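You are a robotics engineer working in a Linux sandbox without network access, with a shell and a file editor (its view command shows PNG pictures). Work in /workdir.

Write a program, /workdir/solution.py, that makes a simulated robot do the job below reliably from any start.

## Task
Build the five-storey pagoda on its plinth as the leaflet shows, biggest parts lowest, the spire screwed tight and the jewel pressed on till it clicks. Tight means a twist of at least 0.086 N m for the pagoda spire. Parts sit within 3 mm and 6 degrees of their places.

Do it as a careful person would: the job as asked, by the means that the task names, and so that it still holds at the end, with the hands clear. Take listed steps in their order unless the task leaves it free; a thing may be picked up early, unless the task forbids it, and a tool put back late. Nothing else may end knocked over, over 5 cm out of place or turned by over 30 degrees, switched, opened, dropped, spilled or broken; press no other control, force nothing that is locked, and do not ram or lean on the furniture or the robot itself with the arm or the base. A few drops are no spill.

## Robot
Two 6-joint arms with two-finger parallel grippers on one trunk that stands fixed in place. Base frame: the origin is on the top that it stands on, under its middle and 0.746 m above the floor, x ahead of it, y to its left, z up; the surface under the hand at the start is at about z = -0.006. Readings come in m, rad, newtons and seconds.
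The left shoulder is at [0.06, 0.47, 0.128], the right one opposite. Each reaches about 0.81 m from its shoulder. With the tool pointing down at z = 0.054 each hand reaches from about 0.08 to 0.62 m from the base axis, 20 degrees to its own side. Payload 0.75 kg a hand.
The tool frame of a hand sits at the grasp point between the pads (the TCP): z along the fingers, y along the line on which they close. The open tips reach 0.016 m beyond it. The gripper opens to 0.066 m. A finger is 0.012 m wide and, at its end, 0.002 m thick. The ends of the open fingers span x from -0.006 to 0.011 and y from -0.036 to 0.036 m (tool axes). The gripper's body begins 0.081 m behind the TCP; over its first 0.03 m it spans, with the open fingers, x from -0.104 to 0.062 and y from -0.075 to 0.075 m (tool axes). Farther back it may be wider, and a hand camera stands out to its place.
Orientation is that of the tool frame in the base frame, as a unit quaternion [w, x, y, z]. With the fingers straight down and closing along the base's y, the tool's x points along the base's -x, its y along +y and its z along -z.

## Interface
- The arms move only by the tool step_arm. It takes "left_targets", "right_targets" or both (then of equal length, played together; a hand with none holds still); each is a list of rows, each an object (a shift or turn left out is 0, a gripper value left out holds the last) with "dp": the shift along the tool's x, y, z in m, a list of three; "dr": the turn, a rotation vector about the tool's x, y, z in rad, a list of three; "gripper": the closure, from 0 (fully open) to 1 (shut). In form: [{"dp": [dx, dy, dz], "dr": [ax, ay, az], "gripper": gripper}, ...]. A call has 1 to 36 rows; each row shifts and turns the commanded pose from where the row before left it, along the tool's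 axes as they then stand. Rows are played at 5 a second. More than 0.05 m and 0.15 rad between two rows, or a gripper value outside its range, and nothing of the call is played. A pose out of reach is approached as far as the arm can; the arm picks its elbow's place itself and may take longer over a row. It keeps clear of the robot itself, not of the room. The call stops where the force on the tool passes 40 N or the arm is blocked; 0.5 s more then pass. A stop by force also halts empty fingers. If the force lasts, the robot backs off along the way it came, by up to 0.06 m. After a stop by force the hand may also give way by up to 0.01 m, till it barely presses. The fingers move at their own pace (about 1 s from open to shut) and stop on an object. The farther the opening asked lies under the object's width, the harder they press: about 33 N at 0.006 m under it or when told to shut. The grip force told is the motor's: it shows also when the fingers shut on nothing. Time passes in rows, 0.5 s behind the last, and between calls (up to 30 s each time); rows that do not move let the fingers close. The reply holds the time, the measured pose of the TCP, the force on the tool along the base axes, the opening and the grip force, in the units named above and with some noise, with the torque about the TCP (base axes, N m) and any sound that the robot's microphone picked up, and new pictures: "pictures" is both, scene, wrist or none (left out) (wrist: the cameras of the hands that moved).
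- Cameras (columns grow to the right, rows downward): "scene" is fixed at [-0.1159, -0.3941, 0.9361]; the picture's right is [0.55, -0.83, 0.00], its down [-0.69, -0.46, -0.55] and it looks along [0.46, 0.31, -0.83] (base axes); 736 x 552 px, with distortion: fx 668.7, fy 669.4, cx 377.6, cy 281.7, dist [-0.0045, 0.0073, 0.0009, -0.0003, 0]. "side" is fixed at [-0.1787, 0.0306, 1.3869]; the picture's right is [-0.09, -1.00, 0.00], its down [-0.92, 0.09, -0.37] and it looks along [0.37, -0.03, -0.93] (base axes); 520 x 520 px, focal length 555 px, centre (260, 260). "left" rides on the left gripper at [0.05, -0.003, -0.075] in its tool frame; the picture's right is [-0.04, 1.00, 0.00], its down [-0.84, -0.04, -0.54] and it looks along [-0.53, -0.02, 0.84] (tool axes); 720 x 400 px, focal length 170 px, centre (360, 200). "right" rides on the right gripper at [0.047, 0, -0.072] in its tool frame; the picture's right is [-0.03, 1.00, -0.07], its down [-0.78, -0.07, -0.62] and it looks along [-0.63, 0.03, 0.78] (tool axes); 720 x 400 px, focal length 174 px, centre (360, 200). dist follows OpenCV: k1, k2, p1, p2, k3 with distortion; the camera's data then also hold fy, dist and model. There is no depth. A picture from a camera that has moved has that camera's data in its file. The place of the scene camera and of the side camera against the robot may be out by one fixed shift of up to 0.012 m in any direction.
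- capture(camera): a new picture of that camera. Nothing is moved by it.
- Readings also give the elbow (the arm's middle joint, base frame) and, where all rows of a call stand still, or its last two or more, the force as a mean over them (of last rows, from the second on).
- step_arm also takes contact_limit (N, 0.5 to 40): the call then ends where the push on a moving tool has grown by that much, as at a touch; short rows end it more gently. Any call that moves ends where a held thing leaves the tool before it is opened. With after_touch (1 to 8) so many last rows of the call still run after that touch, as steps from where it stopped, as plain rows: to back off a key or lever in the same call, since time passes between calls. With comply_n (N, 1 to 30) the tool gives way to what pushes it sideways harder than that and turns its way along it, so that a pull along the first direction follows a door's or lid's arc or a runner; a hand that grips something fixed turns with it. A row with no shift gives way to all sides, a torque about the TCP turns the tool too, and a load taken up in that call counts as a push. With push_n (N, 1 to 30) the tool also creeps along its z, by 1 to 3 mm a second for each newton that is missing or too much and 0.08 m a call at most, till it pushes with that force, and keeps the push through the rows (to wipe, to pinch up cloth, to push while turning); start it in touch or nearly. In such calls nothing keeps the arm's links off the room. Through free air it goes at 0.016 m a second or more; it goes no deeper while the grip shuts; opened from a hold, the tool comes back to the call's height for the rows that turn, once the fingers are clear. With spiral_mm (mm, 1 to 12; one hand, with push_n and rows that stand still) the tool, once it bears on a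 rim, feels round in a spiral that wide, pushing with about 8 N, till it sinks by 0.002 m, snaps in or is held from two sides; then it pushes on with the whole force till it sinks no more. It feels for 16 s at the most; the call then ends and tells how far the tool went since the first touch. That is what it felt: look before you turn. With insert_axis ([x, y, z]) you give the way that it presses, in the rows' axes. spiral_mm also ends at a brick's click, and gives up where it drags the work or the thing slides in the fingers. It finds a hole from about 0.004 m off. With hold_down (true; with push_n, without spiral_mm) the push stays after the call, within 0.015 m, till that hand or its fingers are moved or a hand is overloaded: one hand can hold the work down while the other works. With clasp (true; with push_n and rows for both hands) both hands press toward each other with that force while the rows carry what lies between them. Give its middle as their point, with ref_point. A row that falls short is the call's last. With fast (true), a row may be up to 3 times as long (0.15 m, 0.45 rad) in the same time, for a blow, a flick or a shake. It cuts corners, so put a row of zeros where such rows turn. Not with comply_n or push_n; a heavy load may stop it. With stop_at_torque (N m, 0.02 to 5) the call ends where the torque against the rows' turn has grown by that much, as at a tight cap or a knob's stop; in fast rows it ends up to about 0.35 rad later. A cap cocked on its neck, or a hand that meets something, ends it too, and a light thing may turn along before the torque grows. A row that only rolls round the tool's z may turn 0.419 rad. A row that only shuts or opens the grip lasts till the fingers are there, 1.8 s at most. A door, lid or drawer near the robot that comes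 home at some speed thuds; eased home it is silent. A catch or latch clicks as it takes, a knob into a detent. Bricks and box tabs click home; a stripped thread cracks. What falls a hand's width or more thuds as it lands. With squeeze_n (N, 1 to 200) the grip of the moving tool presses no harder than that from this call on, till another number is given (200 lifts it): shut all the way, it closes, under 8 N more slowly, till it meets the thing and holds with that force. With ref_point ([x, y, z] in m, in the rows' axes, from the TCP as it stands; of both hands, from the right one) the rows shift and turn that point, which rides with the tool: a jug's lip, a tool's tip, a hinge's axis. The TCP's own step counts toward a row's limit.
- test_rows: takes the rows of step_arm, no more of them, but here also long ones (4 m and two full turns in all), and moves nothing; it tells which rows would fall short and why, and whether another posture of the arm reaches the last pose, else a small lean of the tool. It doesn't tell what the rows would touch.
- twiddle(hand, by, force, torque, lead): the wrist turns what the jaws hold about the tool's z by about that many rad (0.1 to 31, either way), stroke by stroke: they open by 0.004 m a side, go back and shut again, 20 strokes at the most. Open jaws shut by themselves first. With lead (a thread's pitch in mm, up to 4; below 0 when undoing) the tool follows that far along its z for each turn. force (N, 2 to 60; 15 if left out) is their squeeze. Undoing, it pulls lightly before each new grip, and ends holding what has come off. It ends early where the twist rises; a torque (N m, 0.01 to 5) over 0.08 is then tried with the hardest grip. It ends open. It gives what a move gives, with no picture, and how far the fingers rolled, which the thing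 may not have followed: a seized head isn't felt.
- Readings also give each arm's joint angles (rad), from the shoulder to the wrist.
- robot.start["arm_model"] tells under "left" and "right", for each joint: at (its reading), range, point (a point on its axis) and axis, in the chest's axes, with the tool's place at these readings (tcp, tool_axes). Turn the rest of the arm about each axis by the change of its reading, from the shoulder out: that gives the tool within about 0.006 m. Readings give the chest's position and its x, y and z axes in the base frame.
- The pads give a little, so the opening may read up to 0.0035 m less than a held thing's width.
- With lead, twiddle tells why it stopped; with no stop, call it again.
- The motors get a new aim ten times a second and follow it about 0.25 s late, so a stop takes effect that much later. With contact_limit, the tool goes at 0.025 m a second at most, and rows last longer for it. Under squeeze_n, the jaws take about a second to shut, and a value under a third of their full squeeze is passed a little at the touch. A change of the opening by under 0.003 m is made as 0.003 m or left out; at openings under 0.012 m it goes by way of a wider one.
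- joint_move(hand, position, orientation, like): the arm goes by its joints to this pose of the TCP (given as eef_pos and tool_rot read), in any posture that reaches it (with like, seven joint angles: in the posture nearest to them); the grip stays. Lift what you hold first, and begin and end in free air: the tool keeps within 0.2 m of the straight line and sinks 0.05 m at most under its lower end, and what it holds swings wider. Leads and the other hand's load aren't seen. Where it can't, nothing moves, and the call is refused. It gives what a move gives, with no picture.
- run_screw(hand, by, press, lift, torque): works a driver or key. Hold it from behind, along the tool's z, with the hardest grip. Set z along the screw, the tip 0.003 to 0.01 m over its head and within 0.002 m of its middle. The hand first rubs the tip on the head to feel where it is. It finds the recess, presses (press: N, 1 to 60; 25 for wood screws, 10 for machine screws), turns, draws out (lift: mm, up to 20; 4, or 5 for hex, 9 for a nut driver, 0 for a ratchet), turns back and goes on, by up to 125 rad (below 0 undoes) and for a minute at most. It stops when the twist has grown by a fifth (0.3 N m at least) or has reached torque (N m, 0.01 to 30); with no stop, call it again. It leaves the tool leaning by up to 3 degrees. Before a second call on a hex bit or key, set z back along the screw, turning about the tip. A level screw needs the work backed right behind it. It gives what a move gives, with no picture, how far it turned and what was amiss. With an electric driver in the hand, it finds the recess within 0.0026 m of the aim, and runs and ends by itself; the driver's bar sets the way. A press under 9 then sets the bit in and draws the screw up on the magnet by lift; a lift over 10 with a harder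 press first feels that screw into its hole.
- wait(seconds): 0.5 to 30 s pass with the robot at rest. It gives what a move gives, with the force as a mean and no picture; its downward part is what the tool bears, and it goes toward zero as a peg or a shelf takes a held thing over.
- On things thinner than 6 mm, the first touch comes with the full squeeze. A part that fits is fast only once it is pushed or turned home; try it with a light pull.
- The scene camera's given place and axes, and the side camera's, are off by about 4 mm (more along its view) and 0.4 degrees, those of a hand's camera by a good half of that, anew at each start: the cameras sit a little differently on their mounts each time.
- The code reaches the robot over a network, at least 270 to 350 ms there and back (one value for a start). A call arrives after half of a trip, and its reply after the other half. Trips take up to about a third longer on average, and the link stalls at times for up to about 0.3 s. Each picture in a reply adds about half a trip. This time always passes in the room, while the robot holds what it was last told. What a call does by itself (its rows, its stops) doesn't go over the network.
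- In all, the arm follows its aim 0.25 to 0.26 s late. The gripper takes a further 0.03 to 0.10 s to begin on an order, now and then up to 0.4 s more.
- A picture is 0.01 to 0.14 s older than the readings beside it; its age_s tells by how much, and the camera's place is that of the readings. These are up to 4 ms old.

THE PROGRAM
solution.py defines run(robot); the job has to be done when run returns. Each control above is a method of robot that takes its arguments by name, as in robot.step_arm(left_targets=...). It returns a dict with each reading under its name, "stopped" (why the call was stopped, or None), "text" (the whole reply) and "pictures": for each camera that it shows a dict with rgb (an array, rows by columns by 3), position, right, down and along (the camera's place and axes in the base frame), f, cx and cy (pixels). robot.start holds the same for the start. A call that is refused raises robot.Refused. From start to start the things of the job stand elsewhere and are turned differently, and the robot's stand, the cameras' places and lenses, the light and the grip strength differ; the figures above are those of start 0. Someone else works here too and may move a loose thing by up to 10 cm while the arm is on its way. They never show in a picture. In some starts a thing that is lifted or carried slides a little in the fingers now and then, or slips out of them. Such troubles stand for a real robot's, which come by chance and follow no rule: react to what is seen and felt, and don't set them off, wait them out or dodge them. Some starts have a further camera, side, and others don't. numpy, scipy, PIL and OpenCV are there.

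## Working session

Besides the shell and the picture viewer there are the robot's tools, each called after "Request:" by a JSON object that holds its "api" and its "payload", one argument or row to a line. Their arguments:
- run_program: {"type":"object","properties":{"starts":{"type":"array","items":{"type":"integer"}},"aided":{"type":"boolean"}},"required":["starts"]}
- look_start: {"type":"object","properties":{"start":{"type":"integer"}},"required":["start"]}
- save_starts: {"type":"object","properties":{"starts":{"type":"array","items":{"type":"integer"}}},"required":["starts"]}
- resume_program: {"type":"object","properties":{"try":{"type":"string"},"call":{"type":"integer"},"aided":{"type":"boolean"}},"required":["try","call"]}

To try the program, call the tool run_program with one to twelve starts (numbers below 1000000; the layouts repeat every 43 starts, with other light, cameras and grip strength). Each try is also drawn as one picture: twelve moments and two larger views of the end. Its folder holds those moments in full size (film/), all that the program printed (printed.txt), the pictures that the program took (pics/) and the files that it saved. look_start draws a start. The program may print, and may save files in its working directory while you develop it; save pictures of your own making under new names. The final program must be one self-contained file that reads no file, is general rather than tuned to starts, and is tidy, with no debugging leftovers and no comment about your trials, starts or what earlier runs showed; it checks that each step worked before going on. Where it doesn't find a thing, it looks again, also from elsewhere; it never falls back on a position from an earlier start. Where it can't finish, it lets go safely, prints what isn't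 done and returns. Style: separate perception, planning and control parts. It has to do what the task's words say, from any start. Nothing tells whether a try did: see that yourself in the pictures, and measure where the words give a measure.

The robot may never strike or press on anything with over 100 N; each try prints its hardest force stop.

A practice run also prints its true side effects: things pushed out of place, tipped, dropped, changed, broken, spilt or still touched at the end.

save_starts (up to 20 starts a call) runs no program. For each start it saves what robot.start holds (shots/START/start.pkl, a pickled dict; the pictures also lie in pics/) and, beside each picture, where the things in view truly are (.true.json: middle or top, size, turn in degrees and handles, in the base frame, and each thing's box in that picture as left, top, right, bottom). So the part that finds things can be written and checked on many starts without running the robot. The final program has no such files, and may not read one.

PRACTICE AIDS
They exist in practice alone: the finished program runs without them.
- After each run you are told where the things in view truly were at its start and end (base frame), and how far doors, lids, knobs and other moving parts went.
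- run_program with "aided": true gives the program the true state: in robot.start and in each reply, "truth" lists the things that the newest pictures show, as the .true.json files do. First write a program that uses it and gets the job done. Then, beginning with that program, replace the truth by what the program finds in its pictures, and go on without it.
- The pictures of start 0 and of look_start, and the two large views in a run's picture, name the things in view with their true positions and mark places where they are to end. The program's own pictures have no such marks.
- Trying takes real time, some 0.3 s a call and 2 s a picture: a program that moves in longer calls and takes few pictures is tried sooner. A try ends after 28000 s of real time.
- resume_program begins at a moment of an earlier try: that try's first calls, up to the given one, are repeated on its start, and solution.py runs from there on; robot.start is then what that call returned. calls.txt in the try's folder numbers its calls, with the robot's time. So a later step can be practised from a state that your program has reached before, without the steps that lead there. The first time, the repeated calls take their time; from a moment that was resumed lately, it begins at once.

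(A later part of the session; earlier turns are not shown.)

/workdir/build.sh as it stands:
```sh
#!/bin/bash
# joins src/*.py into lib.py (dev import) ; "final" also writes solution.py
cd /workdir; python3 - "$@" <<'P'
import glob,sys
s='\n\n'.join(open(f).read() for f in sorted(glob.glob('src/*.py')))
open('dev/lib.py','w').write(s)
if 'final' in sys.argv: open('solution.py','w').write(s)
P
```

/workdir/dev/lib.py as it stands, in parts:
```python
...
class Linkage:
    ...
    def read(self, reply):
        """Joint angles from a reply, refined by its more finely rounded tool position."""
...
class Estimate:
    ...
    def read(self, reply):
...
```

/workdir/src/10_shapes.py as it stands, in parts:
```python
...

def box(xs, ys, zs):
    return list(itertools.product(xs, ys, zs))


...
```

```bash
cd /workdir && cat src/35_sight.py src/40_plan.py src/50_control.py
```

```text
# ======================================================================================================
# Perception: following and finding the parts in the hand cameras' pictures
# ======================================================================================================

FINGER_COLOUR, STONE_COLOUR = np.array([30.4, 28.7, 26.8]), np.array([146.0, 146.0, 146.0])
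WORK_ZONE = np.array([[-0.14, -0.62], [0.68, 0.62]])
GOOD_FIT = 0.6


def lattice(count):
    """Points that fill the square from -1 to 1."""
    return np.array(list(itertools.product(np.linspace(-1, 1, count), repeat=2)))


def resting_poses(part):
    """The ways in which a part can lie on a level surface, with its middle over the origin."""
    if part.round:
        turns = [np.eye(3)] + [turn(Z * yaw * DEG) @ turn(Y * np.pi / 2) for yaw in range(0, 360, 15)]
    else:
        turns = [turn(Z * yaw * DEG) for yaw in range(0, 90, 10)]
    return [frame(rotation, [*-(rotation @ part.shape.middle)[:2], -(part.shape.points @ rotation[2]).min()])
            for rotation in turns]


class Sight:
    """One picture of a hand camera, read against the estimate as it stands."""

    def __init__(self, estimate, hand, picture):
        self.estimate, self.hand, self.picture = estimate, hand, picture
        self.seen = {}

    def things(self, but=()):
        """What stands in front of the camera, as (shape, pose) in its axes."""
        estimate, back = self.estimate, inverse(self.estimate.camera(self.hand))
        return ([(make_fingers(estimate.gaps[hand]), back @ estimate.tool(hand)) for hand in HANDS]
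                + [(shape, back @ pose) for shape, pose in estimate.fixtures.values()]
                + [(part.shape, back @ estimate.pose(part) @ estimate.sized)
                   for part in estimate.known() if part not in but])

    def colours_of(self, material):
        pixels = (lattice(120) + 1) / 2 * (self.picture.size - 1)
        shown = (self.picture.cast(self.things(), pixels)[1] == material).reshape(120, 120)
        return self.picture.colours(pixels.reshape(120, 120, 2))[binary_erosion(shown)]

    def fit_fingers(self):
        """Learns from the fingers' outline how the camera sits on the hand."""
        estimate, key = self.estimate, (self.hand, "mount")
        slopes = -adjoint(estimate.values[key]) @ estimate.filter.select(key)
        fit = self.picture.fit(make_fingers(estimate.gaps[self.hand]), inverse(estimate.values[key]),
                               2 * estimate.filter.doubt(slopes) + spread(0.5, 0.05))
        if fit and fit.quality > GOOD_FIT:
            estimate.filter.update(slopes, *estimate.weigh(fit, slopes, spread(0.3, 0.2))[:2])

    def fit(self, part, start, doubt, others):
        fit = self.picture.fit(part.shape, start, doubt, others, self.estimate.scale)
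        return fit if fit and fit.quality > GOOD_FIT and fit.count > (20 if part is JEWEL else 45) else None

    def absorb(self, part, fit, may_have_moved=True):
        """Feeds the filter with a fit. A fit far off the estimate is dropped, or shows a move."""
        estimate = self.estimate
        expected, slopes = estimate.sighting(self.hand, part)
        gap = inverse(expected) @ fit.pose
        back = adjoint(frame(gap[:3, :3]))
        information = back @ fit.information @ back.T
        fit = fit._replace(information=information, pull=back @ fit.pull + information @ untwist(gap))
        to_camera = inverse(fit.pose)[:3, 3]
        blur = (0.1 * MM + 0.0012 * norm(to_camera)) * (1.5 if part.round else 1)
        lean = blur / part.shape.radius / DEG
        about_middle = adjoint(shift(part.shape.middle))
        noise = about_middle @ spread(blur / MM, [lean, lean, 90 if part.round else lean]) @ about_middle.T
        noise[:3, :3] += np.outer(to_camera, to_camera) * (blur / part.shape.radius) ** 2
        information, pull, surprise = estimate.weigh(fit, slopes, noise)
        if surprise > 30:
            if fit.quality < 0.7 or not may_have_moved:
                return
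            estimate.unsettle(part)
            slopes = estimate.sighting(self.hand, part)[1]
        estimate.filter.update(slopes, information, pull)
        self.seen[part] = fit.quality, surprise

    def follow(self, part, may_have_moved):
        """Looks for a part where it is expected."""
        expected, slopes = self.estimate.sighting(self.hand, part)
        middle = apply(expected, part.shape.middle)
        if (norm(middle) > min(0.45, 0.1 + 10 * part.shape.radius)
                or not self.picture.contains(self.picture.project(middle))):
            return
        others, about_middle = self.things([part]), adjoint(shift(part.shape.middle))
        for slack in [spread(0.7, 1.5), spread(4, 10)][:1 + may_have_moved]:
            doubt = 2 * self.estimate.filter.doubt(slopes) + about_middle @ slack @ about_middle.T
            fit = self.fit(part, expected, doubt, others)
            if fit:
                self.absorb(part, fit, may_have_moved)
                return

    def follow_all(self, focus=()):
        eye = self.estimate.camera(self.hand)[:3, 3]
        for part in sorted(self.estimate.known(),
                           key=lambda part: norm(self.estimate.pose(part)[:3, 3] - eye) / part.shape.radius):
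            self.follow(part, part in focus)

    def floor_map(self, height, but=(), cell=0.003):
        """The picture laid onto a level plane under the camera: places, and their likeness to each material.
        The likeness is zero where a known thing is in the way."""
        camera = self.estimate.camera(self.hand)
        radius = min(0.3, 1.3 * (camera[2, 3] - height))
        count = int(2 * radius / cell)
        flat = camera[:2, 3] + lattice(count) * radius
        places = np.c_[flat, np.full(len(flat), height)]
        pixels = self.picture.project(apply(inverse(camera), places))
        free = (self.picture.contains(pixels, 2) & (norm(flat - camera[:2, 3], axis=1) < radius)
                & ((flat > WORK_ZONE[0]) & (flat < WORK_ZONE[1])).all(1))
        free[free] = np.isinf(self.picture.cast(self.things(but), pixels[free])[0])
        free = binary_erosion(free.reshape(count, count))
        suits = likeness(self.picture.colours(pixels.reshape(count, count, 2)), self.picture.table_warmth)
        return places.reshape(count, count, 3), suits * free[..., None]

    def spots(self, kind, but=()):
        """Places that look like a part of this kind and that no known thing explains, best first."""
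        table = self.estimate.table
        places, suits = self.floor_map(table + (0.01 if kind in ("spire", "jewel") else 0.025), but)
        if kind == "plinth":
            stone = 1.4 * gaussian_filter(suits[..., STONE], 9) - 0.9 * gaussian_filter(suits[..., STONE], 3)
            response, least = stone * gaussian_filter(suits[..., WOOD], 3), 0.08
        elif kind in ("spire", "jewel"):
            response, least = gaussian_filter(suits[..., BRASS], 5 if kind == "spire" else 1.5), 0.12
        else:
            response, least = gaussian_filter(suits[..., RED], 5), 0.12
        peaks = (response == maximum_filter(response, 9)) & (response > least)
        return places[peaks][np.argsort(-response[peaks])][:8]

    def match(self, part, pose, others):
        """Slides a part's silhouette over the picture to where its colours suit best: (score, pose there)."""
        picture, back = self.picture, inverse(self.estimate.camera(self.hand))
        seen = back @ pose @ self.estimate.sized
        corners = picture.project(apply(seen, part.bulk.points))
        pixels = corners.min(0) + (lattice(24) + 1) / 2 * np.ptp(corners, axis=0)
        material = picture.cast([(part.shape, seen)], pixels)[1]
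        shown = (material != ROOM) & picture.contains(pixels) & np.isinf(picture.cast(others, pixels)[0])
        slides = np.c_[lattice(9), np.zeros(81)] * min(0.012, 0.5 * part.shape.radius)
        middles = picture.project(apply(back, apply(pose, part.shape.middle) + slides))
        suits = picture.suits_at(pixels[shown] + (middles - middles[40])[:, None], material[shown])
        weights = np.where(np.isin(material[shown], (TILE, STONE)), 0.25, 1)
        scores = (suits - 0.4) @ weights * np.prod(np.ptp(corners, axis=0))
        return scores.max(), shift(slides[scores.argmax()]) @ pose

    def recognise(self, spot, parts, but=()):
        """Which of the parts lies at a spot: (part, fit), or None."""
        estimate, others = self.estimate, self.things(but)
        camera, camera_slopes = estimate.pose_and_slopes((self.hand, "mount"))
        level, findings = estimate.table + (0 if parts == [PLINTH] else 0.005), []
        for part in parts:
            matches = sorted((self.match(part, shift([*spot[:2], level]) @ pose, others[:2])
                              for pose in resting_poses(part)), key=lambda entry: -entry[0])
            for score, pose in matches[:6 if part.round else 2]:
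                start, back = inverse(camera) @ pose, adjoint(frame(pose[:3, :3].T, part.shape.middle))
                doubt = (back @ spread(4, [4, 4, 10]) @ back.T
                         + estimate.filter.doubt(adjoint(inverse(start)) @ camera_slopes) / 4)
                fit = self.fit(part, start, doubt, others) if score > 0 else None
                if fit:
                    found = camera @ fit.pose
                    lowest = apply(found @ estimate.sized, part.shape.points)[:, 2].min()
                    foot = (lowest + found[2, 3]) / 2 if found[2, 2] > 0.9 else lowest
                    leeway = 0.004 + np.sqrt(np.trace(doubt[:3, :3]) - 3 * 0.004 ** 2)
                    findings.append((fit.count * (fit.quality - 0.5), (foot - level) / leeway, part, fit))
        if not findings:
            return None
        kind = max(findings, key=lambda entry: entry[0])[2].kind
        _, off, part, fit = max((entry for entry in findings if entry[2].kind == kind),
                                key=lambda entry: entry[3].quality - 0.03 * entry[1] ** 2)
        return (part, fit) if abs(off) < 3 and fit.quality > 0.7 else None

    def search(self, parts, afresh=False):
        """Looks for loose parts, all of one look, at the spots that nothing explains yet.
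        With `afresh` their present places explain nothing either."""
        estimate = self.estimate
        for spot in self.spots(parts[0].kind, parts if afresh else ()):
            wanted = [part for part in parts if part not in self.seen]
            finding = wanted and self.recognise(spot, wanted, wanted if afresh else ())
            if finding:
                part, fit = finding
                found = estimate.camera(self.hand) @ fit.pose
                if any(norm(estimate.middle(other) - apply(found, part.shape.middle)) < 0.015 for other in self.seen):
                    continue
                if part is PLINTH and part in estimate.values:
                    yaw = heading((inverse(found) @ estimate.pose(part))[:, 0])
                    fit = self.fit(part, fit.pose @ spin(Z * (yaw - wrap(yaw, np.pi / 2))), spread(1, 1),
                                   self.things([part]))
                else:
                    estimate.locate(part, found)
                if fit:
                    self.absorb(part, fit)

    def leaflet_votes(self, stands):
        """How well the picture suits the leaflet at each stand (x, y, yaw): paper inside its rim, none outside."""
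        across, up = np.linspace(-0.19, 0.19, 8), np.linspace(0.15, 0.9, 4)
        marks = np.array(box(across, (0.04, 0.3), (1,)) + box((-0.195, 0.195), up, (1,))
                         + box(across, (-0.06,), (-1,)) + box((-0.23, 0.23), up - 0.1, (-1,)))
        flat = stands[:, :2] @ [[1], [1j]] + np.exp(1j * stands[:, 2:]) * (0.186 * marks[:, 1] + 1j * marks[:, 0])
        heights = self.estimate.table + 0.265 * marks[:, 1].clip(0) + 0 * flat.real
        seen = apply(inverse(self.estimate.camera(self.hand)), np.stack([flat.real, flat.imag, heights], -1))
        pixels = self.picture.project(seen)
        shown = self.picture.contains(pixels) * (1 - self.picture.suits_at(pixels, ROBOT))
        return (shown * (self.picture.suits_at(pixels, PAPER) - 0.45)) @ marks[:, 2]
# ======================================================================================================
# Planning: clearances, routes and grips
# ======================================================================================================

FULL_GAP = 0.066
JOINT_LEVERS = np.array([0.5, 0.5, 0.45, 0.3, 0.3, 0.25])  # turn a joint's angle into a length of way
TWIST_LEVERS = np.array([1, 1, 1, 0.15, 0.15, 0.15])
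TIP_CORNERS = np.array([[-0.001, 0, 0.0165], [0.009, 0, 0.0165]])
GAZE = unit(np.array([-0.12, 0, 1]))  # from a hand camera to the middle of what the fingers leave open
PALM = Shape([(box((-45, 64), (-79, 79), (-150, -78)), ROBOT), (box((-125, -45), (-45, 45), (-160, -76)), ROBOT)])


def leeway(side_mm, up_mm, tilt_deg, yaw_deg):
    return np.array([side_mm * MM, side_mm * MM, up_mm * MM, tilt_deg * DEG, tilt_deg * DEG, yaw_deg * DEG])


def pointing(yaw, tilt=0.0):
    """The tool's axes with the fingers down, then tilted toward the heading `yaw`, away from the camera."""
    return turn(Z * yaw) @ turn(Y * (np.pi - tilt))


@functools.lru_cache(maxsize=64)
def skin(shape):
    """Points all over a shape."""
    spacing = np.clip(shape.radius / 10, 0.004, 0.02)
    points = [np.linspace(a, b, int(norm(b - a) / spacing) + 2) for a, b, _ in shape.edges]
    lines = [np.arange(low, high, 1.5 * spacing) for low, high in zip(shape.points.min(0), shape.points.max(0))]
    grid = np.array(box(*lines))
    return np.vstack([*points, grid[np.abs(shape.distance(grid) + spacing / 2) < spacing / 2]])


class Surroundings:
    """What one arm has to keep clear of, as a cloud of points over the table."""

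    def __init__(self, estimate, hand, but=()):
        self.estimate, self.hand, self.link = estimate, hand, estimate.links[hand]
        other = HANDS[hand == "left"]
        elbow, _, wrist, _ = estimate.links[other].chain(estimate.joints[other])[1][2:]
        things = [*estimate.fixtures.values(), (PALM, estimate.tool(other)),
                  (make_fingers(FULL_GAP), estimate.tool(other))]
        things += [(part.bulk, estimate.pose(part) @ estimate.sized) for part in estimate.known()
                   if part not in but and estimate.holders.get(part) != hand]
        self.cloud = np.vstack([apply(pose, skin(shape)) for shape, pose in things] + [np.linspace(elbow, wrist, 20)])

    def reach(self, tool):
        """Joint angles for a pose of the tool, well inside the arm's range, or None."""
        joints = self.estimate.joints_for(self.hand, tool)
        low = np.maximum(self.link.limits[:, 0] + 0.1, [-2.2, -1.3, 0.5, -2.4, 0.25, -9])
        high = np.minimum(self.link.limits[:, 1] - 0.1, [2.2, 9, 2.8, 2.4, 9, 9])
        return joints if joints is not None and ((joints > low) & (joints < high)).all() else None

    def clearance(self, joints, gap, load=None):
        """The least distance to anything of the arm, its fingers and a load, given as (part, pose in the hand)."""
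        estimate = self.estimate
        tool, pivots, _ = self.link.chain(joints + estimate.values[self.hand, "offset"])
        tool = twist(estimate.values[self.hand, "base"]) @ tool
        bodies = [(PALM, tool), (make_fingers(round(gap, 3)), tool)]
        if load:
            bodies.append((load[0].bulk, tool @ load[1] @ estimate.sized))
        least = min(0.04, apply(tool, PALM.points)[:, 2].min() - estimate.table - 0.008)
        for shape, pose in bodies:
            near = self.cloud[norm(self.cloud - apply(pose, shape.middle), axis=1) < shape.radius + 0.04]
            if len(near):
                least = min(least, shape.distance(apply(np.linalg.inv(pose), near)).min())
        for first, last in (pivots[2], pivots[4]), (pivots[4], apply(tool, -0.14 * Z)):
            near = self.cloud[self.cloud[:, 2] > min(first[2], last[2]) - 0.08] - first
            along = np.clip(near @ unit(last - first), 0, norm(last - first))
            least = norm(near - along[:, None] * unit(last - first), axis=1).min(initial=least + 0.04) - 0.04
        return least

    def route(self, goal, gap, load=None):
        """Joint angles to pass on the way to `goal`: the shortest clear way of a few, else the clearest."""
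        start = self.estimate.joints[self.hand]
        ends = self.clearance(start, gap, load), self.clearance(goal, gap, load)
        paths = [np.array([start, *out, *back[::-1], goal])
                 for out in self.escapes(start) for back in self.escapes(goal)]
        best = -np.inf, None
        for path in sorted(paths, key=lambda path: norm(np.diff(path, axis=0) * JOINT_LEVERS, axis=1).sum()):
            marks = np.r_[0, np.cumsum(norm(np.diff(path, axis=0) * JOINT_LEVERS, axis=1) + 1e-9)]
            spare = np.inf
            for gone in np.arange(0.01, marks[-1], 0.02):
                wanted = min(0.025, ends[0] + 0.1 * gone - 0.003, ends[1] + 0.1 * (marks[-1] - gone) - 0.003)
                joints = np.array([np.interp(gone, marks, column) for column in path.T])
                lowest = self.link.forward(joints)[2, 3] - self.estimate.table - 0.04
                over_table = lowest + max(0, 0.06 - 0.5 * min(gone, marks[-1] - gone)) - (0.04 if load else 0)
                spare = min(spare, self.clearance(joints, gap, load) - wanted, over_table)
                if spare < best[0]:
                    break
            best = max(best, (spare, path[1:]), key=lambda entry: entry[0])
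            if spare > 0:
                break
        return best[1] if best[0] > -0.015 else None

    def escapes(self, joints):
        """Ways out of a posture: none, straight up, and up and then back toward the shoulder."""
        tool, ways = self.estimate.tool(self.hand, joints), [[]]
        inward = unit((self.link.shoulder - tool[:3, 3]) * [1, 1, 0])
        for up, back in itertools.product((0.02, 0.06, 0.12, 0.2, 0.3), (0, 0.06, 0.15, -0.1)):
            way = [self.reach(shift(Z * min(up, 0.04)) @ tool), self.reach(shift(Z * up + inward * back) @ tool)]
            if way[1] is not None:
                ways.append([stop for stop in way if stop is not None])
        return ways

    def viewpoint(self, target, distance, yaw, tilt, lowest=0.11):
        """Joint angles from which the camera sees a target, as near to the given yaw and tilt as can be."""
        eye = self.estimate.values[self.hand, "mount"][:3, 3]
        changes = sorted(box(range(-180, 180, 15), range(-30, 70, 10)), key=lambda c: abs(c[0]) + 2 * abs(c[1]))
        for more_yaw, more_tilt in np.array(changes) * DEG:
            tool = frame(pointing(yaw + more_yaw, tilt + more_tilt), target) @ shift(-eye - distance * GAZE)
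            joints = self.reach(tool) if tool[2, 3] > self.estimate.table + lowest else None
            if joints is not None and self.clearance(joints, FULL_GAP) > 0.02:
                return joints
        return None


def grip_on(part, scale, yaw, tilt):
    """The tool's pose in a part's axes when the pads take its `hold` stretch as low down as they can."""
    grip = frame(pointing(yaw, tilt)) @ shift(-np.array([0.003, 0, 0.013 if part.kind == "roof" else 0.006]))
    spare = 0.5 * MM if part.kind == "roof" else 3 * MM
    return shift(Z * (part.hold_low * scale + spare - apply(grip, TIP_CORNERS)[:, 2].min())) @ grip
# ======================================================================================================
# Control
# ======================================================================================================

class Arm:
    """Drives one arm. Rows move a commanded pose, which each joint follows only across a band of slack."""

    HALF_SLACK = np.array([3.2, 10, 4.5, 1.5, 2, 2]) * 1e-3
    SHIFT_SCATTER, TURN_SCATTER = 0.3 * MM, 3e-3  # of where a call lands; the second only if its rows turn

    def __init__(self, robot, estimate, hand):
        self.robot, self.estimate, self.hand = robot, estimate, hand
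        self.link = estimate.links[hand]
        self.command = self.link.forward(self.joints)
        self.slack = self.HALF_SLACK.copy()
        self.slack_cov = np.array([np.diag([0.01, 0.25 * half]) ** 2 for half in self.slack])  # middle, half width
        self.random = np.random.default_rng(0)

    @property
    def joints(self):
        return self.estimate.joints[self.hand]

    @property
    def tool(self):
        return self.estimate.tool(self.hand)

    @property
    def gap(self):
        return self.estimate.gaps[self.hand]

    def call(self, rows, **options):
        reply = self.robot.step_arm(**{f"{self.hand}_targets": rows}, **options)
        self.estimate.read(reply)
        reply["cut short"] = bool(reply["stopped"]) or "out of reach" in reply["text"]
        if reply["cut short"]:
            self.anchor()
        return reply

    def anchor(self):
        """After a call that was cut short, the command stands about where the arm does."""
        self.command = self.link.forward(self.joints)
        self.slack_cov[:, 0, 0] = 0.01 ** 2

    def lead(self):
        """How far the command is ahead of each joint, and the joints' answer to a twist of the tool."""
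        pose, slopes = self.link.jacobian(self.joints)
        answer = np.linalg.inv(slopes)
        return answer @ untwist(inverse(pose) @ self.command), answer

    def play(self, poses, free=True, **options):
        """Commands a list of poses, one for each row. A move through free air teaches the slack."""
        before, rows = self.joints, []
        for pose in poses:
            step = untwist(inverse(self.command) @ pose).round(4)
            self.command = self.command @ twist(step)
            rows.append({"dp": step[:3].tolist(), "dr": step[3:].tolist()})
        for first in range(0, len(rows), 36):
            reply = self.call(rows[first:first + 36], **options)
            if reply["cut short"]:
                return reply
        if free:
            self.learn(self.joints - before, free, any(any(row["dr"]) for row in rows))
        return reply

    def learn(self, moved, ways, turned):
        """A joint that was dragged has come to rest at the trailing edge of its band."""
        lead, answer = self.lead()
        if ways is True:
            ways = np.where(np.abs(moved) > 0.0012, np.sign(moved), np.sign(lead) * (np.abs(lead) > self.slack))
        scatter = (answer ** 2 @ np.repeat([self.SHIFT_SCATTER, self.TURN_SCATTER * turned], 3) ** 2) + 0.0005 ** 2
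        self.slack_cov += np.diag([0.004, 0.001]) ** 2 * min(1, moved @ moved + 0.01)
        middles = np.zeros(6)
        for i in np.flatnonzero(ways):
            slope = np.array([-1, ways[i]])
            gain = self.slack_cov[i] @ slope / (slope @ self.slack_cov[i] @ slope + scatter[i])
            middles[i], growth = gain * (lead[i] - ways[i] * self.slack[i])
            self.slack[i] = np.clip(self.slack[i] + growth, 0.3 * self.HALF_SLACK[i], 2 * self.HALF_SLACK[i])
            self.slack_cov[i] -= np.outer(gain, slope @ self.slack_cov[i])
        self.command = self.command @ twist(np.linalg.solve(answer, middles))

    def follow(self, path, pace, free=True, **options):
        """Goes through a list of joint angles at about `pace` metres a row, easing in and out."""
        before = self.joints
        path = np.array([before, *path])
        marks = np.r_[0, np.cumsum(norm(np.diff(path, axis=0) * JOINT_LEVERS, axis=1) + 1e-9)]
        shares = np.linspace(0, 1, int(marks[-1] / pace) + 3)[1:]
        reached = marks[-1] * (shares - 0.1 * np.sin(2 * np.pi * shares))
        targets = np.array([np.interp(reached, marks, column) for column in path.T]).T
        changes = np.diff(np.vstack([before, targets]), axis=0)
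        ways = np.sign(changes) * (np.ptp(path, axis=0) > 0.0015)
        return self.play([self.link.forward(aim) for aim in targets + ways * self.slack],
                         free and tuple(ways[-1]), **options)

    def glide(self, goal, pace, **options):
        """Takes the tool along a straight line, as far as the arm reaches."""
        start = self.tool
        count = int(norm(untwist(inverse(start) @ goal) * TWIST_LEVERS) / 0.01) + 1
        path = (self.estimate.joints_for(self.hand, between(start, goal, (i + 1) / count)) for i in range(count))
        return self.follow(list(itertools.takewhile(lambda joints: joints is not None, path)) or [self.joints],
                           pace, **options)

    def miss(self, goal, carried):
        """How far a frame that rides on the tool is from where the goal would put it, along the base axes."""
        now = self.tool @ carried
        return adjoint(frame(now[:3, :3])) @ untwist(inverse(now) @ goal @ carried)

    def nudge(self, goal, carried, leeway, free=True):
        """One small shift without a turn: the one that the slack model expects to land nearest to the goal."""
        lead, answer = self.lead()
        miss = self.miss(goal, carried) / leeway
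        slopes = (adjoint(frame((self.tool @ carried)[:3, :3]) @ inverse(carried)) @ np.linalg.inv(answer)
                  / leeway[:, None])
        scatter = np.vstack([np.eye(3), -np.eye(3)]) * 1.7 * self.SHIFT_SCATTER
        best = np.zeros((1, 3))
        for width in 0.008, 0.003, 0.001, 0.0004:
            steps = (best + width * self.random.normal(size=(1500 // len(best), *best.shape))).reshape(-1, 3)
            leads = lead + (steps[:, None] + scatter) @ answer[:, :3].T
            left = miss - (leads - np.clip(leads, -self.slack, self.slack)) @ slopes.T
            best = steps[np.argsort((left ** 2).mean((1, 2)) + 200 * (steps ** 2).sum(1))[:15]]
        return self.play([self.command @ shift(best[0] * share) for share in (0.6, 1)], free)

    def settle(self, goal, leeway, carried=np.eye(4), tries=8):
        """Corrects until a frame that rides on the tool is within `leeway` (a twist in base axes)."""
        for _ in range(tries):
            miss = self.miss(goal, carried) / leeway
            if max(norm(miss[:3]), norm(miss[3:])) < 1:
                return True
            if norm(miss[3:]) < 1:
                self.nudge(goal, carried, leeway)
            else:
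                self.glide(goal, 0.005)
        return False

    def open_to(self, gap, **options):
        return self.call([{"gripper": float(np.clip(1 - gap / FULL_GAP, 0, 1))}], **options)
```

```bash
cd /workdir && cat dev/job0.py dev/du.py dev/rig.py solution.py tools_sheet.py; ls runs/012_start0
```

```text
from rig import *
class Job:
    def __init__(s,robot):
        s.robot=robot; s.estimate=E=Estimate(robot.start); s.arms={h:Arm(robot,E,h) for h in HANDS}; s.gains={}; s.warm={h:.5 for h in HANDS}; s.shots=[]
        s.stands=np.array(box(np.arange(.3,.72,.012),np.arange(-.3,.3,.02),np.arange(-30,31,4)*DEG)); s.votes=np.zeros(len(s.stands))
        for h in HANDS:
            f=Sight(E,h,Picture(robot.start['pictures'][h])).colours_of(FINGER); s.gains[h]=FINGER_COLOUR/f[f.sum(1)<np.percentile(f.sum(1),60)].mean(0)
    def say(s,*a): print(' ',*a,file=s.robot.f,flush=True); print(s.robot.n,*a,file=open('say.txt','a'))
    def look(s,h,focus=(),follow=True):
        r=s.arms[h].call([{}],pictures='wrist'); S=Sight(s.estimate,h,Picture(r['pictures'][h],s.gains[h],s.warm[h]))
        pickle.dump((s.estimate,h,r['pictures'][h],s.gains[h],s.warm[h],focus),open('v%03d.pk'%s.robot.n,'wb'))
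        if follow: S.follow_all(focus); s.say('look',h[0],' '.join('%s:%d/%d'%(short(p),q*10,c) for p,(q,c) in S.seen.items()))
        cv2.imwrite('v%03d.png'%s.robot.n,draw(S.picture,S.things(),2)[:560,:,::-1])
        return S
    def load(s,h): return next(((p,s.estimate.values[p]) for p,k in s.estimate.holders.items() if k==h),None)
    def travel(s,h,q):
        A=s.arms[h]; path=Surroundings(s.estimate,h).route(q,A.gap,s.load(h)); r=A.follow(path,0.018 if s.load(h) else 0.022); assert not r['cut short']
    def park(s,h):
        L=s.estimate.links[h]; s.travel(h,L.solve(frame(pointing(0),L.shoulder+[.24,0,.14])))
    def radial(s,h,p): return heading(p-s.estimate.links[h].shoulder)
    def view(s,h,target,dist,yaw,tilt,lowest=.11,**k):
        q=Surroundings(s.estimate,h).viewpoint(np.array(target),dist,yaw,tilt,lowest); s.travel(h,q); return s.look(h,**k)
    def vote(s,S):
        s.votes+=S.leaflet_votes(s.stands); x,y,a=s.stands[s.votes.argmax()]; s.estimate.fixtures['leaflet']=LEAFLET,frame(turn(Z*a),[x,y,s.estimate.table]); s.say('leaflet',x+.096*np.cos(a),y+.096*np.sin(a),a/DEG-90,s.votes.max())
    def survey(s):
        E=s.estimate
        for h in HANDS: s.park(h)
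        for h,sg in (('left',1),('right',-1)):
            for x in (.28,.18,.38):
                S=s.view(h,[x,sg*.08,0],.3,0,10*DEG,follow=False); S.fit_fingers(); S.search([PLINTH],True)
                if PLINTH in S.seen: break
            s.gains[h]=s.gains[h]*(lambda c:c/c.mean()**.6)(STONE_COLOUR/np.median(S.colours_of(STONE),0))
            for yaw,tilt,d in ((-50,15,.2),(50,15,.2),(0,40,.26)):
                p=E.middle(PLINTH); S=s.view(h,p,d,s.radial(h,p)+yaw*DEG,tilt*DEG); S.fit_fingers()
                if PLINTH not in S.seen: S.search([PLINTH],True)
                s.votes+=S.leaflet_votes(s.stands)
            for x in (.24,.08,.38,.5):
                S=s.view(h,[x,sg*.28,0],.29,0,0); s.vote(S)
                for g in (STOREYS+ROOFS,[SPIRE],[JEWEL]):
                    if any(p not in E.values for p in g) and (g[0] is not JEWEL or SPIRE in E.values): S.search(g)
            s.park(h)
        s.report()
    def report(s,parts=None):
        E=s.estimate; s.say('scale %.3f'%E.scale,*['%s%s %.1f/%d;'%(short(p),((E.middle(p)-s.robot.T[tname(p)]['centre'])*1000).round(1),angle(E.pose(p)[:3,2],Z)/DEG,s.robot.T[tname(p)]['tilt']) for p in parts or E.known() if tname(p) in s.robot.T])
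    def seat(s,k):
        E=s.estimate; b=E.tower[-1]; P=E.pose(b); return frame(turn(Z*(heading(P[:,0])+k*np.pi/2)),apply(P,Z*b.seat*E.scale))
    def plan(s,part,tilts=(0,15,30,45)):
        E=s.estimate; best=[]
        for h in HANDS:
            U=Surroundings(E,h,[part]); V=Surroundings(E,h,[part]+E.tower)
            for t,j,k in box(tilts,range(4),range(4)):
                g=grip_on(part,E.scale,j*np.pi/2,t*DEG); a=E.pose(part)@g; b=s.seat(k)@g; qs=[U.reach(x) for x in (a,shift(Z*.05)@a,b,shift(Z*.045)@b)]
                if any(q is None for q in qs): continue
                c=min(U.clearance(qs[0],min(.066,part.hold_width+.014)),V.clearance(qs[2],.066))
                if c>.003: best.append((t/30+sum(abs(q[3])*.3+abs(q[5])*.2 for q in qs)/4+.003/c,h,g,k,t))
        return min(best,key=lambda b:b[0])[1:]
    def pick(s,part,h,g,squeeze=200):
        E=s.estimate; A=s.arms[h]; A.open_to(min(.066,part.hold_width*E.scale+.016))
        s.travel(h,E.joints_for(h,shift(Z*.05)@E.pose(part)@g)); S=s.look(h,[part]); assert part in S.seen
        up=shift(Z*.014); A.glide(up@E.pose(part)@g,.008); A.settle(up@E.pose(part)@g,leeway(1.5,3,1,1),tries=3); s.look(h,[part])
        A.glide(shift(Z*.002)@E.pose(part)@g,.004); ok=A.settle(E.pose(part)@g,leeway(1,1,1.2,1.5),tries=5); s.say('at grip',ok,A.miss(E.pose(part)@g,np.eye(4))*1000)
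        ih=inverse(A.tool)@E.pose(part); r=A.open_to(0,squeeze_n=squeeze); s.say('gap',A.gap*1000,part.hold_width*E.scale*1000,r[h+'_grip_force'])
        d=untwist(ih@g); d[[1,3,5]]=0; ih=twist(d)@inverse(g); B=adjoint(g); E.attach(part,h,ih,B@spread([.5,.3,.5],[1,1.5,.7])@B.T)
        A.glide(shift(Z*.05)@A.tool,.006); s.look(h,[part]); s.say('in hand',untwist(E.values[part]@g)*1000,d*1000,A.gap*1000); s.report([part])
    def place(s,part,h,k,off=(0,0,0)):
        E=s.estimate; A=s.arms[h]; b=E.tower[-1]; peg=max(apply(E.pose(p),Z*p.height*E.scale)[2] for p in E.tower)-s.seat(k)[2,3]
        goal=lambda z,o=np.zeros(3): shift(Z*z+o+np.array(off)*MM)@s.seat(k)@inverse(E.values[part])
        away=-unit(goal(0)[:3,0]*[1,1,0])
        for d in (part.width/2+.01,.02,0):
            q=Surroundings(E,h).reach(goal(peg+.02,away*d))
            if q is not None: break
        s.travel(h,q); s.look(h,[part,b])
        A.glide(goal(peg+.012),.008); A.glide(goal(peg+.005),.004); A.settle(goal(peg+.004),leeway(1,2,.6,.6),E.values[part],5); s.look(h,[part])
        lw=leeway(.5,1.5,.9,.9); ok=A.settle(goal(peg+.002),lw,E.values[part],5); s.say('hover',ok,A.miss(goal(peg),E.values[part])*1000,'peg',peg*1000); s.report([part,b])
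        z=peg+.002
        for i in range(14):
            z=max(-.001,min(z,-A.miss(goal(0),E.values[part])[2])-(.002 if i<3 else .005)); r=A.nudge(goal(z),E.values[part],lw,free=False); m=A.miss(goal(0),E.values[part]); s.say('down %.1f'%(z*1000),m*1000,r[h+'_ft_force'])
            if -m[2]<.0007 or -m[2]>z+.005: break
        s.look(h,[part]); s.report([part,b]); s.say('miss',A.miss(goal(0),E.values[part])*1000)
        A.open_to(min(.066,A.gap+.012)); E.shake_tower(); E.stack(part,frame(turn(Z*k*np.pi/2),Z*b.seat*E.scale),spread(.3,.5))
        A.glide(shift(Z*.045)@A.tool,.006); s.look(h,[part]); s.report([part,PLINTH]); s.say(*[(s.robot.T[tname(p)]['centre'],s.robot.T[tname(p)]['yaw']) for p in (PLINTH,part)])
import sys,os; os.environ['OMP_NUM_THREADS']=os.environ['OPENBLAS_NUM_THREADS']='1'; sys.path[:0]=['/workdir','/workdir/dev']
from lib import *; import lib
from tools_sheet import load,truth,save,grid,zoom,rd,crop
import pickle,time,glob
np.set_printoptions(precision=2,suppress=True,linewidth=200)
def tname(p): return {'plinth':'pagoda plinth','spire':'pagoda spire','jewel':'spire jewel'}.get(p.name) or p.name.replace(' ',' pagoda ')
BY={p.name:p for p in PARTS}
def draw(pic,things,z=2,only=None,cols=None):
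    im=zoom(np.clip(pic.rgb,0,255).astype(np.uint8),z)
    for i,(s,M) in enumerate(things):
        if only is not None and i not in only: continue
        o=pic.outline(s,M,things[:i]+things[i+1:],3/z)
        u=np.round((pic.project(apply(M,o.points))+0.5)*z-0.5).astype(int)
        im[u[:,1],u[:,0]]=cols[i] if cols else (0,255,0)
    return im
def campose(p): return frame_of_axes([p['right'],p['down'],p['along']],p['position'])
def tpose(t,part,s):
    R=turn(Z*t['yaw']*DEG); return frame(R,np.array(t['centre'])-[0,0,part.height*s/2])
def short(p): return p.kind[:2]+(str((STOREYS+ROOFS).index(p)%5) if p.kind in('storey','roof') else '')
def shot(S,p,size=220,pose=None):
    E=S.estimate; M=(inverse(E.camera(S.hand))@E.pose(p) if pose is None else pose)@E.sized; pic=S.picture
    u=pic.project(apply(M,p.shape.points)); c=(u.min(0)+u.max(0))/2; w=min(400,np.ptp(u,axis=0).max()*1.3+10); z=size/w
    im=cv2.warpAffine(np.clip(pic.rgb,0,255).astype(np.uint8),np.c_[np.eye(2)*z,size/2-c*z],(size,size),flags=cv2.INTER_CUBIC)
    o=pic.outline(p.shape,M,S.things([p]),4/z); v=np.clip(((pic.project(apply(M,o.points))-c)*z+size/2).round().astype(int),0,size-1); im[v[:,1],v[:,0]]=(0,255,0)
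    cv2.putText(im,short(p)+' %.2f/%d'%S.seen.get(p,(0,0)),(2,12),0,.45,(255,255,0)); return im
import copyreg
def _part(n): return BY[n]
copyreg.pickle(Part,lambda p:(_part,(p.name,)))
import sys,os,pickle,time; sys.path[:0]=['/workdir/dev']
from du import *
class Proxy:
    "counts calls, keeps truth"
    def __init__(s,robot): s.r=robot; s.start=robot.start; s.Refused=robot.Refused; s.n=0; s.T={t['name']:t for t in robot.start.get('truth',[])}; s.f=open('trace.txt','a')
    def __getstate__(s): return dict(n=s.n,T=s.T)
    def __setstate__(s,d): s.__dict__.update(d)
    def __getattr__(s,k):
        if k.startswith('_') or k=='r': raise AttributeError(k)
        def f(**kw):
            r=getattr(s.r,k)(**kw); s.n+=1; s.T.update({t['name']:t for t in r.get('truth',[])}); s.last=r
            ex={a:b for a,b in r.items() if not a.startswith(('left_','right_','chest')) and 'joints allow' not in a and a not in ('text','truth','pictures','time_s') and b is not None}
            h=kw.get('hand') or ('left' if 'left_targets' in kw else 'right')
            print(s.n,k,h[0],{a:b for a,b in kw.items() if 'targets' not in a},*[r.get(h+x) for x in ('_eef_pos','_ft_force','_wrist_torque','_finger_gap','_grip_force')],ex,file=s.f,flush=True); s.ex=ex
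            return r
        return f
def keep(name,px,*obj): pickle.dump((px,obj),open(name+'.ck','wb')); print('CK',name,px.n)
def restore(path,robot):
    px,obj=pickle.load(open('/workdir/runs/'+path+'.ck','rb')); n,T=px.n,px.T; px.__init__(robot); px.n=n; px.T={**T,**px.T}; return (px,*obj)
import sys; sys.path.insert(0,'/workdir/dev')
from job0 import *
def run(robot):
    px=Proxy(robot); J=Job(px); J.survey(); keep('survey',px,J)
    for p in PARTS[1:3]:
        h,g,k,t=J.plan(p); J.say('PLAN',p.name,h,k,t); J.pick(p,h,g); keep('pick_'+short(p),px,J,h,g,k); J.place(p,h,k); J.park(h); keep(short(p),px,J)
import pickle,sys,numpy as np,cv2,json
def load(i): return pickle.load(open(f'/workdir/shots/{i}/start.pkl','rb'))
def save(name,img): cv2.imwrite('/workdir/view/'+name,cv2.cvtColor(img,cv2.COLOR_RGB2BGR))
import glob
def truth(i):
    d={}
    for f in glob.glob(f'/workdir/shots/{i}/pics/*.true.json'):
        for t in json.load(open(f))['things']: d[t['name']]=t
    return d
def rd(f): return cv2.cvtColor(cv2.imread(f),cv2.COLOR_BGR2RGB)
def grid(ims,c):
    h=max(i.shape[0] for i in ims); w=max(i.shape[1] for i in ims)
    ims=[np.pad(i,((0,h-i.shape[0]),(0,w-i.shape[1]),(0,0))) for i in ims]
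    while len(ims)%c: ims.append(np.zeros_like(ims[0]))
    return np.vstack([np.hstack(ims[i:i+c]) for i in range(0,len(ims),c)])
def zoom(im,z): return cv2.resize(im,None,fx=z,fy=z,interpolation=cv2.INTER_CUBIC)
def crop(im,x0,y0,x1,y1,z,step=10,gam=1):
    c=zoom(im[y0:y1,x0:x1],z)
    if gam!=1: c=(255*(c/255.)**gam).astype(np.uint8)
    for x in range(-(-x0//step)*step,x1,step):
        X=int((x-x0+0.5)*z); cv2.putText(c,str(x),(X-12,12),0,0.35,(255,255,0),1)
        for y in range(-(-y0//step)*step,y1,step): cv2.circle(c,(X,int((y-y0+0.5)*z)),1,(0,255,0),-1)
    for y in range(-(-y0//step)*step,y1,step): cv2.putText(c,str(y),(0,int((y-y0+0.5)*z)+4),0,0.35,(255,255,0),1)
    return c
calls.txt
film
film.png
pics
printed.txt
solution.py
trace.txt
```

View /workdir/start0/pics/000_scene.png

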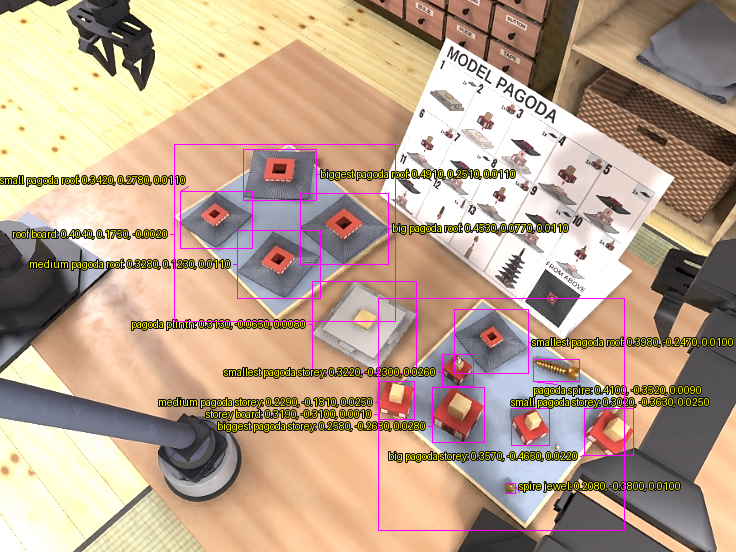

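```bash
cd /workdir && rm -f dev/ba0.pkl dev/ba1.pkl && python3 - <<'P'
s=open('src/10_shapes.py').read()
s=s.replace("""def box(xs, ys, zs):
    return list(itertools.product(xs, ys, zs))""","""def box(*ranges):
    return list(itertools.product(*ranges))""")
open('src/10_shapes.py','w').write(s)
P
./build.sh; cat runs/012_start0/trace.txt | cut -c1-250; cat runs/012_start0/calls.txt | cut -c1-200; grep -n "pictures" runs/007_start1/solution.py dev/ex.py | head
```

```text
1 step_arm l {} [0.3003, 0.4697, 0.268] [2.0, -0.7, 1.1] [0.01, -0.13, -0.03] 0.066 0.0 {}
2 step_arm r {} [0.3, -0.4697, 0.2684] [1.6, -0.8, 1.4] [0.05, 0.06, 0.02] 0.066 0.1 {}
1 2.6 s step_arm
2 5.2 s step_arm
dev/ex.py:30:        if tag: print(tag,r['time_s'],p,'err',((p-s.cmd[h][0])*1000).round(1),np.degrees(Rot.from_matrix(R@s.cmd[h][1].T).as_rotvec()).round(1),r[h+'_ft_force'],r[h+'_wrist_torque'],r[h+'_finger_gap'],r[h+'_grip_force'],r['stopped'],{k:v for k,v in r.items() if not k.startswith(('left','right','chest')) and k not in ('text','truth','pictures','cmd','stopped','time_s')})
dev/ex.py:39:            if pic and not rs: kk['pictures']=pic
```

Request:
{"api": "run_program", "payload": {
  "starts": [0],
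  "aided": true
}}

```text
start 0: the program ran to its end; ended at 284 s after 104 calls; force stops 0; side effects: none; picture: runs/013_start0/film.png
truly, at the start (base frame, m): pagoda plinth middle [0.313, -0.065, 0.008], turned -89.0 degrees; biggest pagoda storey middle [0.258, -0.268, 0.028], turned -180.0 degrees; biggest pagoda roof middle [0.491, 0.251, 0.011], turned -149.0 degrees; big pagoda storey middle [0.357, -0.465, 0.022], turned -5.0 degrees; big pagoda roof middle [0.453, 0.077, 0.011], turned 79.0 degrees; medium pagoda storey middle [0.229, -0.181, 0.025], turned -161.0 degrees; medium pagoda roof middle [0.328, 0.123, 0.011], turned 92.0 degrees; small pagoda storey middle [0.302, -0.363, 0.025], turned -31.0 degrees; small pagoda roof middle [0.342, 0.278, 0.011], turned -4.0 degrees; smallest pagoda storey middle [0.322, -0.23, 0.026], turned -98.0 degrees; smallest pagoda roof middle [0.398, -0.247, 0.01], turned 67.0 degrees; pagoda spire middle [0.41, -0.352, 0.009], turned -177.0 degrees; spire jewel middle [0.208, -0.38, 0.01], turned 172.0 degrees; storey board middle [0.319, -0.31, 0.001], turned -99.0 degrees; roof board middle [0.404, 0.175, -0.002], turned -103.0 degrees
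truly, at the end (base frame, m): pagoda plinth middle [0.313, -0.065, 0.008], turned -89.0 degrees; biggest pagoda storey middle [0.314, -0.065, 0.041], turned -89.0 degrees; biggest pagoda roof middle [0.314, -0.065, 0.051], turned -179.0 degrees; big pagoda storey middle [0.357, -0.465, 0.022], turned -5.0 degrees; big pagoda roof middle [0.453, 0.077, 0.011], turned 79.0 degrees; medium pagoda storey middle [0.229, -0.181, 0.025], turned -161.0 degrees; medium pagoda roof middle [0.328, 0.123, 0.011], turned 92.0 degrees; small pagoda storey middle [0.302, -0.363, 0.025], turned -31.0 degrees; small pagoda roof middle [0.342, 0.278, 0.011], turned -4.0 degrees; smallest pagoda storey middle [0.322, -0.23, 0.026], turned -98.0 degrees; smallest pagoda roof middle [0.398, -0.247, 0.01], turned 67.0 degrees; pagoda spire middle [0.41, -0.352, 0.009], turned -177.0 degrees; spire jewel middle [0.208, -0.38, 0.01], turned 172.0 degrees; storey board middle [0.319, -0.31, 0.001], turned -99.0 degrees; roof board middle [0.404, 0.175, -0.002], turned -103.0 degrees
CK survey 36
CK pick_st0 46
CK st0 64
CK pick_ro0 75
CK ro0 104
```

```bash
cd /workdir && cut -c1-260 runs/013_start0/say.txt
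```

```text
6 look l pl:8/9
8 look l pl:9/20
10 look l pl:9/26
12 look l 
12 leaflet 0.5985415442891722 -0.17667022505602517 -100.0 31.644412942943745
14 look l ro2:8/4 ro3:9/8
14 leaflet 0.6091483897224959 -0.16322450197756794 -104.0 33.84461496784712
16 look l ro0:9/6 ro3:9/4 ro2:9/2 pl:8/7
16 leaflet 0.6091483897224959 -0.16322450197756794 -104.0 42.79414769140527
18 look l ro0:9/9 ro1:9/3
18 leaflet 0.6091483897224959 -0.16322450197756794 -104.0 51.98034303970741
23 look r pl:9/15 ro2:9/6 ro1:9/8 ro3:9/1
25 look r pl:9/9 ro1:9/7 ro2:9/2
27 look r pl:9/12 ro1:9/0 ro2:9/1
29 look r pl:9/7
29 leaflet 0.6091483897224959 -0.16322450197756794 -104.0 84.75147934281364
31 look r st0:8/1 ro4:9/0 st2:8/2 st3:8/1 st4:7/0
31 leaflet 0.6091483897224959 -0.16322450197756794 -104.0 98.83630136505332
33 look r pl:8/11 ro4:9/0 st3:8/3 st4:9/5
33 leaflet 0.6091483897224959 -0.16322450197756794 -104.0 105.75034326556585
35 look r ro1:9/4
35 leaflet 0.6091483897224959 -0.16322450197756794 -104.0 116.14591328692137
36 scale 0.995 pl[-0.1 -3.2  6.1] 0.1/0; st0[-1.  -1.6  4.8] 0.4/0; ro0[ 1.9 -3.5  4.5] 0.7/0; st1[-2.5  0.6  9.2] 12.8/13; ro1[ 0.7 -4.4  4.6] 0.7/0; st2[-0.7 -0.5  2.6] 1.7/0; ro2[ 1.1 -2.7  3.8] 0.5/0; st3[-2.4 -3.1  4.2] 1.3/0; ro3[ 2.5 -2.6  2.5] 0.5/0; s
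36 PLAN biggest storey right 1 0
39 look r pl:8/14 st0:9/0 ro4:9/0 st2:8/4 st3:8/1 st4:7/0 ro2:9/0 st1:7/2
41 look r st0:7/0 pl:7/17 ro4:9/0 st2:7/4 st3:10/0 st4:7/2
43 at grip True [ 0.15 -0.77  0.48 -1.5  -0.64  0.12]
44 gap 23.0 24.09543749472076 33.0
46 look r st0:7/13 pl:8/10 ro4:9/0 st2:7/0 st3:8/0 ro2:9/0
46 in hand [-0.34  0.74 -0.67 -1.63  0.72  0.44] [-0.15  0.   -0.49  0.   -0.64  0.  ] 23.0
46 scale 0.994 st0[-1.4 -2.4  5.3] 0.1/0;
49 look r pl:9/20 st0:7/3 ro1:7/4 ro2:9/2 ro3:8/0
53 look r pl:10/1 st0:6/0 ro2:9/1 ro3:8/0
55 hover True [ 0.1  -0.24 -2.61 -0.52  2.41  1.9 ] peg 9.64297318213762
55 scale 0.993 st0[ 0.4 -2.9  3.8] 0.1/1; pl[ 0.6 -3.2  5.5] 0.0/0;
56 down 9.6 [ -0.14  -0.71 -10.58  -4.07   4.53   0.8 ] [1.9, 3.1, -0.2]
57 down 7.6 [-0.25 -0.87 -8.62 -7.15  6.72  0.44] [1.9, 0.9, 0.1]
58 down 5.6 [-0.5  -1.18 -8.92 -8.45  7.37 -0.89] [-2.1, -2.1, -0.3]
59 down 0.6 [ -2.07  -4.67  -8.08 -29.42  18.29  -0.42] [0.4, 2.6, 11.9]
60 look r pl:10/0 st0:7/23 ro2:9/0 ro3:8/0
60 scale 0.993 st0[ 0.2 -2.2  3.6] 1.5/1; pl[ 0.6 -3.1  5.5] 0.0/0;
60 miss [ -2.07  -4.54  -8.04 -21.4   16.46  -0.85]
63 look r pl:10/1 st0:9/3 ro2:9/1 ro3:8/0
63 scale 0.993 st0[-0.5 -3.9  4.6] 0.4/0; pl[ 0.6 -3.2  5.5] 0.0/0;
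63 ([0.313, -0.065, 0.008], -89.0) ([0.314, -0.064, 0.041], -89.0)
64 PLAN biggest roof left 3 15
67 look l ro0:9/0 ro1:9/1 ro2:8/1 pl:6/2
69 look l ro0:8/0 ro1:9/1 ro2:8/1
72 at grip True [ 0.03 -0.83  0.06  0.38  2.56  8.01]
73 gap 50.8 51.57676324359559 33.1
75 look l ro0:9/0 ro1:9/0 ro2:8/0
75 in hand [-0.85  0.13  0.02  1.36  1.36 -2.8 ] [-0.72  0.    0.14  0.    1.64  0.  ] 50.8
75 scale 0.994 ro0[ 1.4 -3.2  3.1] 1.0/1;
78 look l ro0:9/0 pl:10/0 ro4:9/2 st4:8/2 st3:7/0
86 look l ro0:9/0 pl:10/2 ro4:9/0 st4:8/1 st3:6/0
91 hover False [ 0.9   0.07 -2.18 -2.38  4.5  -1.23] peg 27.23495217094733
91 scale 0.994 ro0[-0.7 -2.8  3.3] 0.3/0; st0[-0.7 -3.7  4.3] 0.4/0;
92 down 27.2 [  0.13   0.17 -24.81   0.28   5.43  -1.04] [2.4, -6.3, -0.3]
93 down 22.8 [ -0.14   1.05 -22.98   5.16   6.5   -0.94] [3.1, -6.2, 0.0]
94 down 20.8 [ -0.33   0.74 -19.91   5.32   7.02  -1.58] [2.6, -5.7, 0.0]
95 down 14.9 [ -0.13   0.1  -12.49   4.82   7.29  -2.62] [2.9, -5.8, -0.6]
96 down 7.5 [-0.09  0.18 -6.65  8.3   8.77 -1.7 ] [2.3, -4.1, -0.5]
97 down 1.6 [-0.02  0.27 -1.51 11.84  8.93 -3.81] [1.3, -2.5, -0.2]
98 down -1.0 [-0.4   1.02  0.01 16.61 10.98 -3.67] [1.7, -2.8, 5.8]
99 look l ro0:9/12 pl:9/0 st0:8/4 ro4:8/1 st4:7/1 st3:7/0
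99 scale 0.994 ro0[-0.5 -3.5  3.8] 1.0/0; st0[-0.7 -2.9  4.4] 0.3/0;
99 miss [-0.32  0.69  0.08 13.79 11.06 -3.5 ]
102 look l ro0:9/0 pl:9/2 st0:10/1 ro4:9/0 st4:8/0 st3:6/0
102 scale 0.994 ro0[-0.7 -3.6  4. ] 0.3/0; pl[ 0.3 -3.4  5.1] 0.0/0;
102 ([0.313, -0.065, 0.008], -89.0) ([0.314, -0.065, 0.051], -179.0)
```

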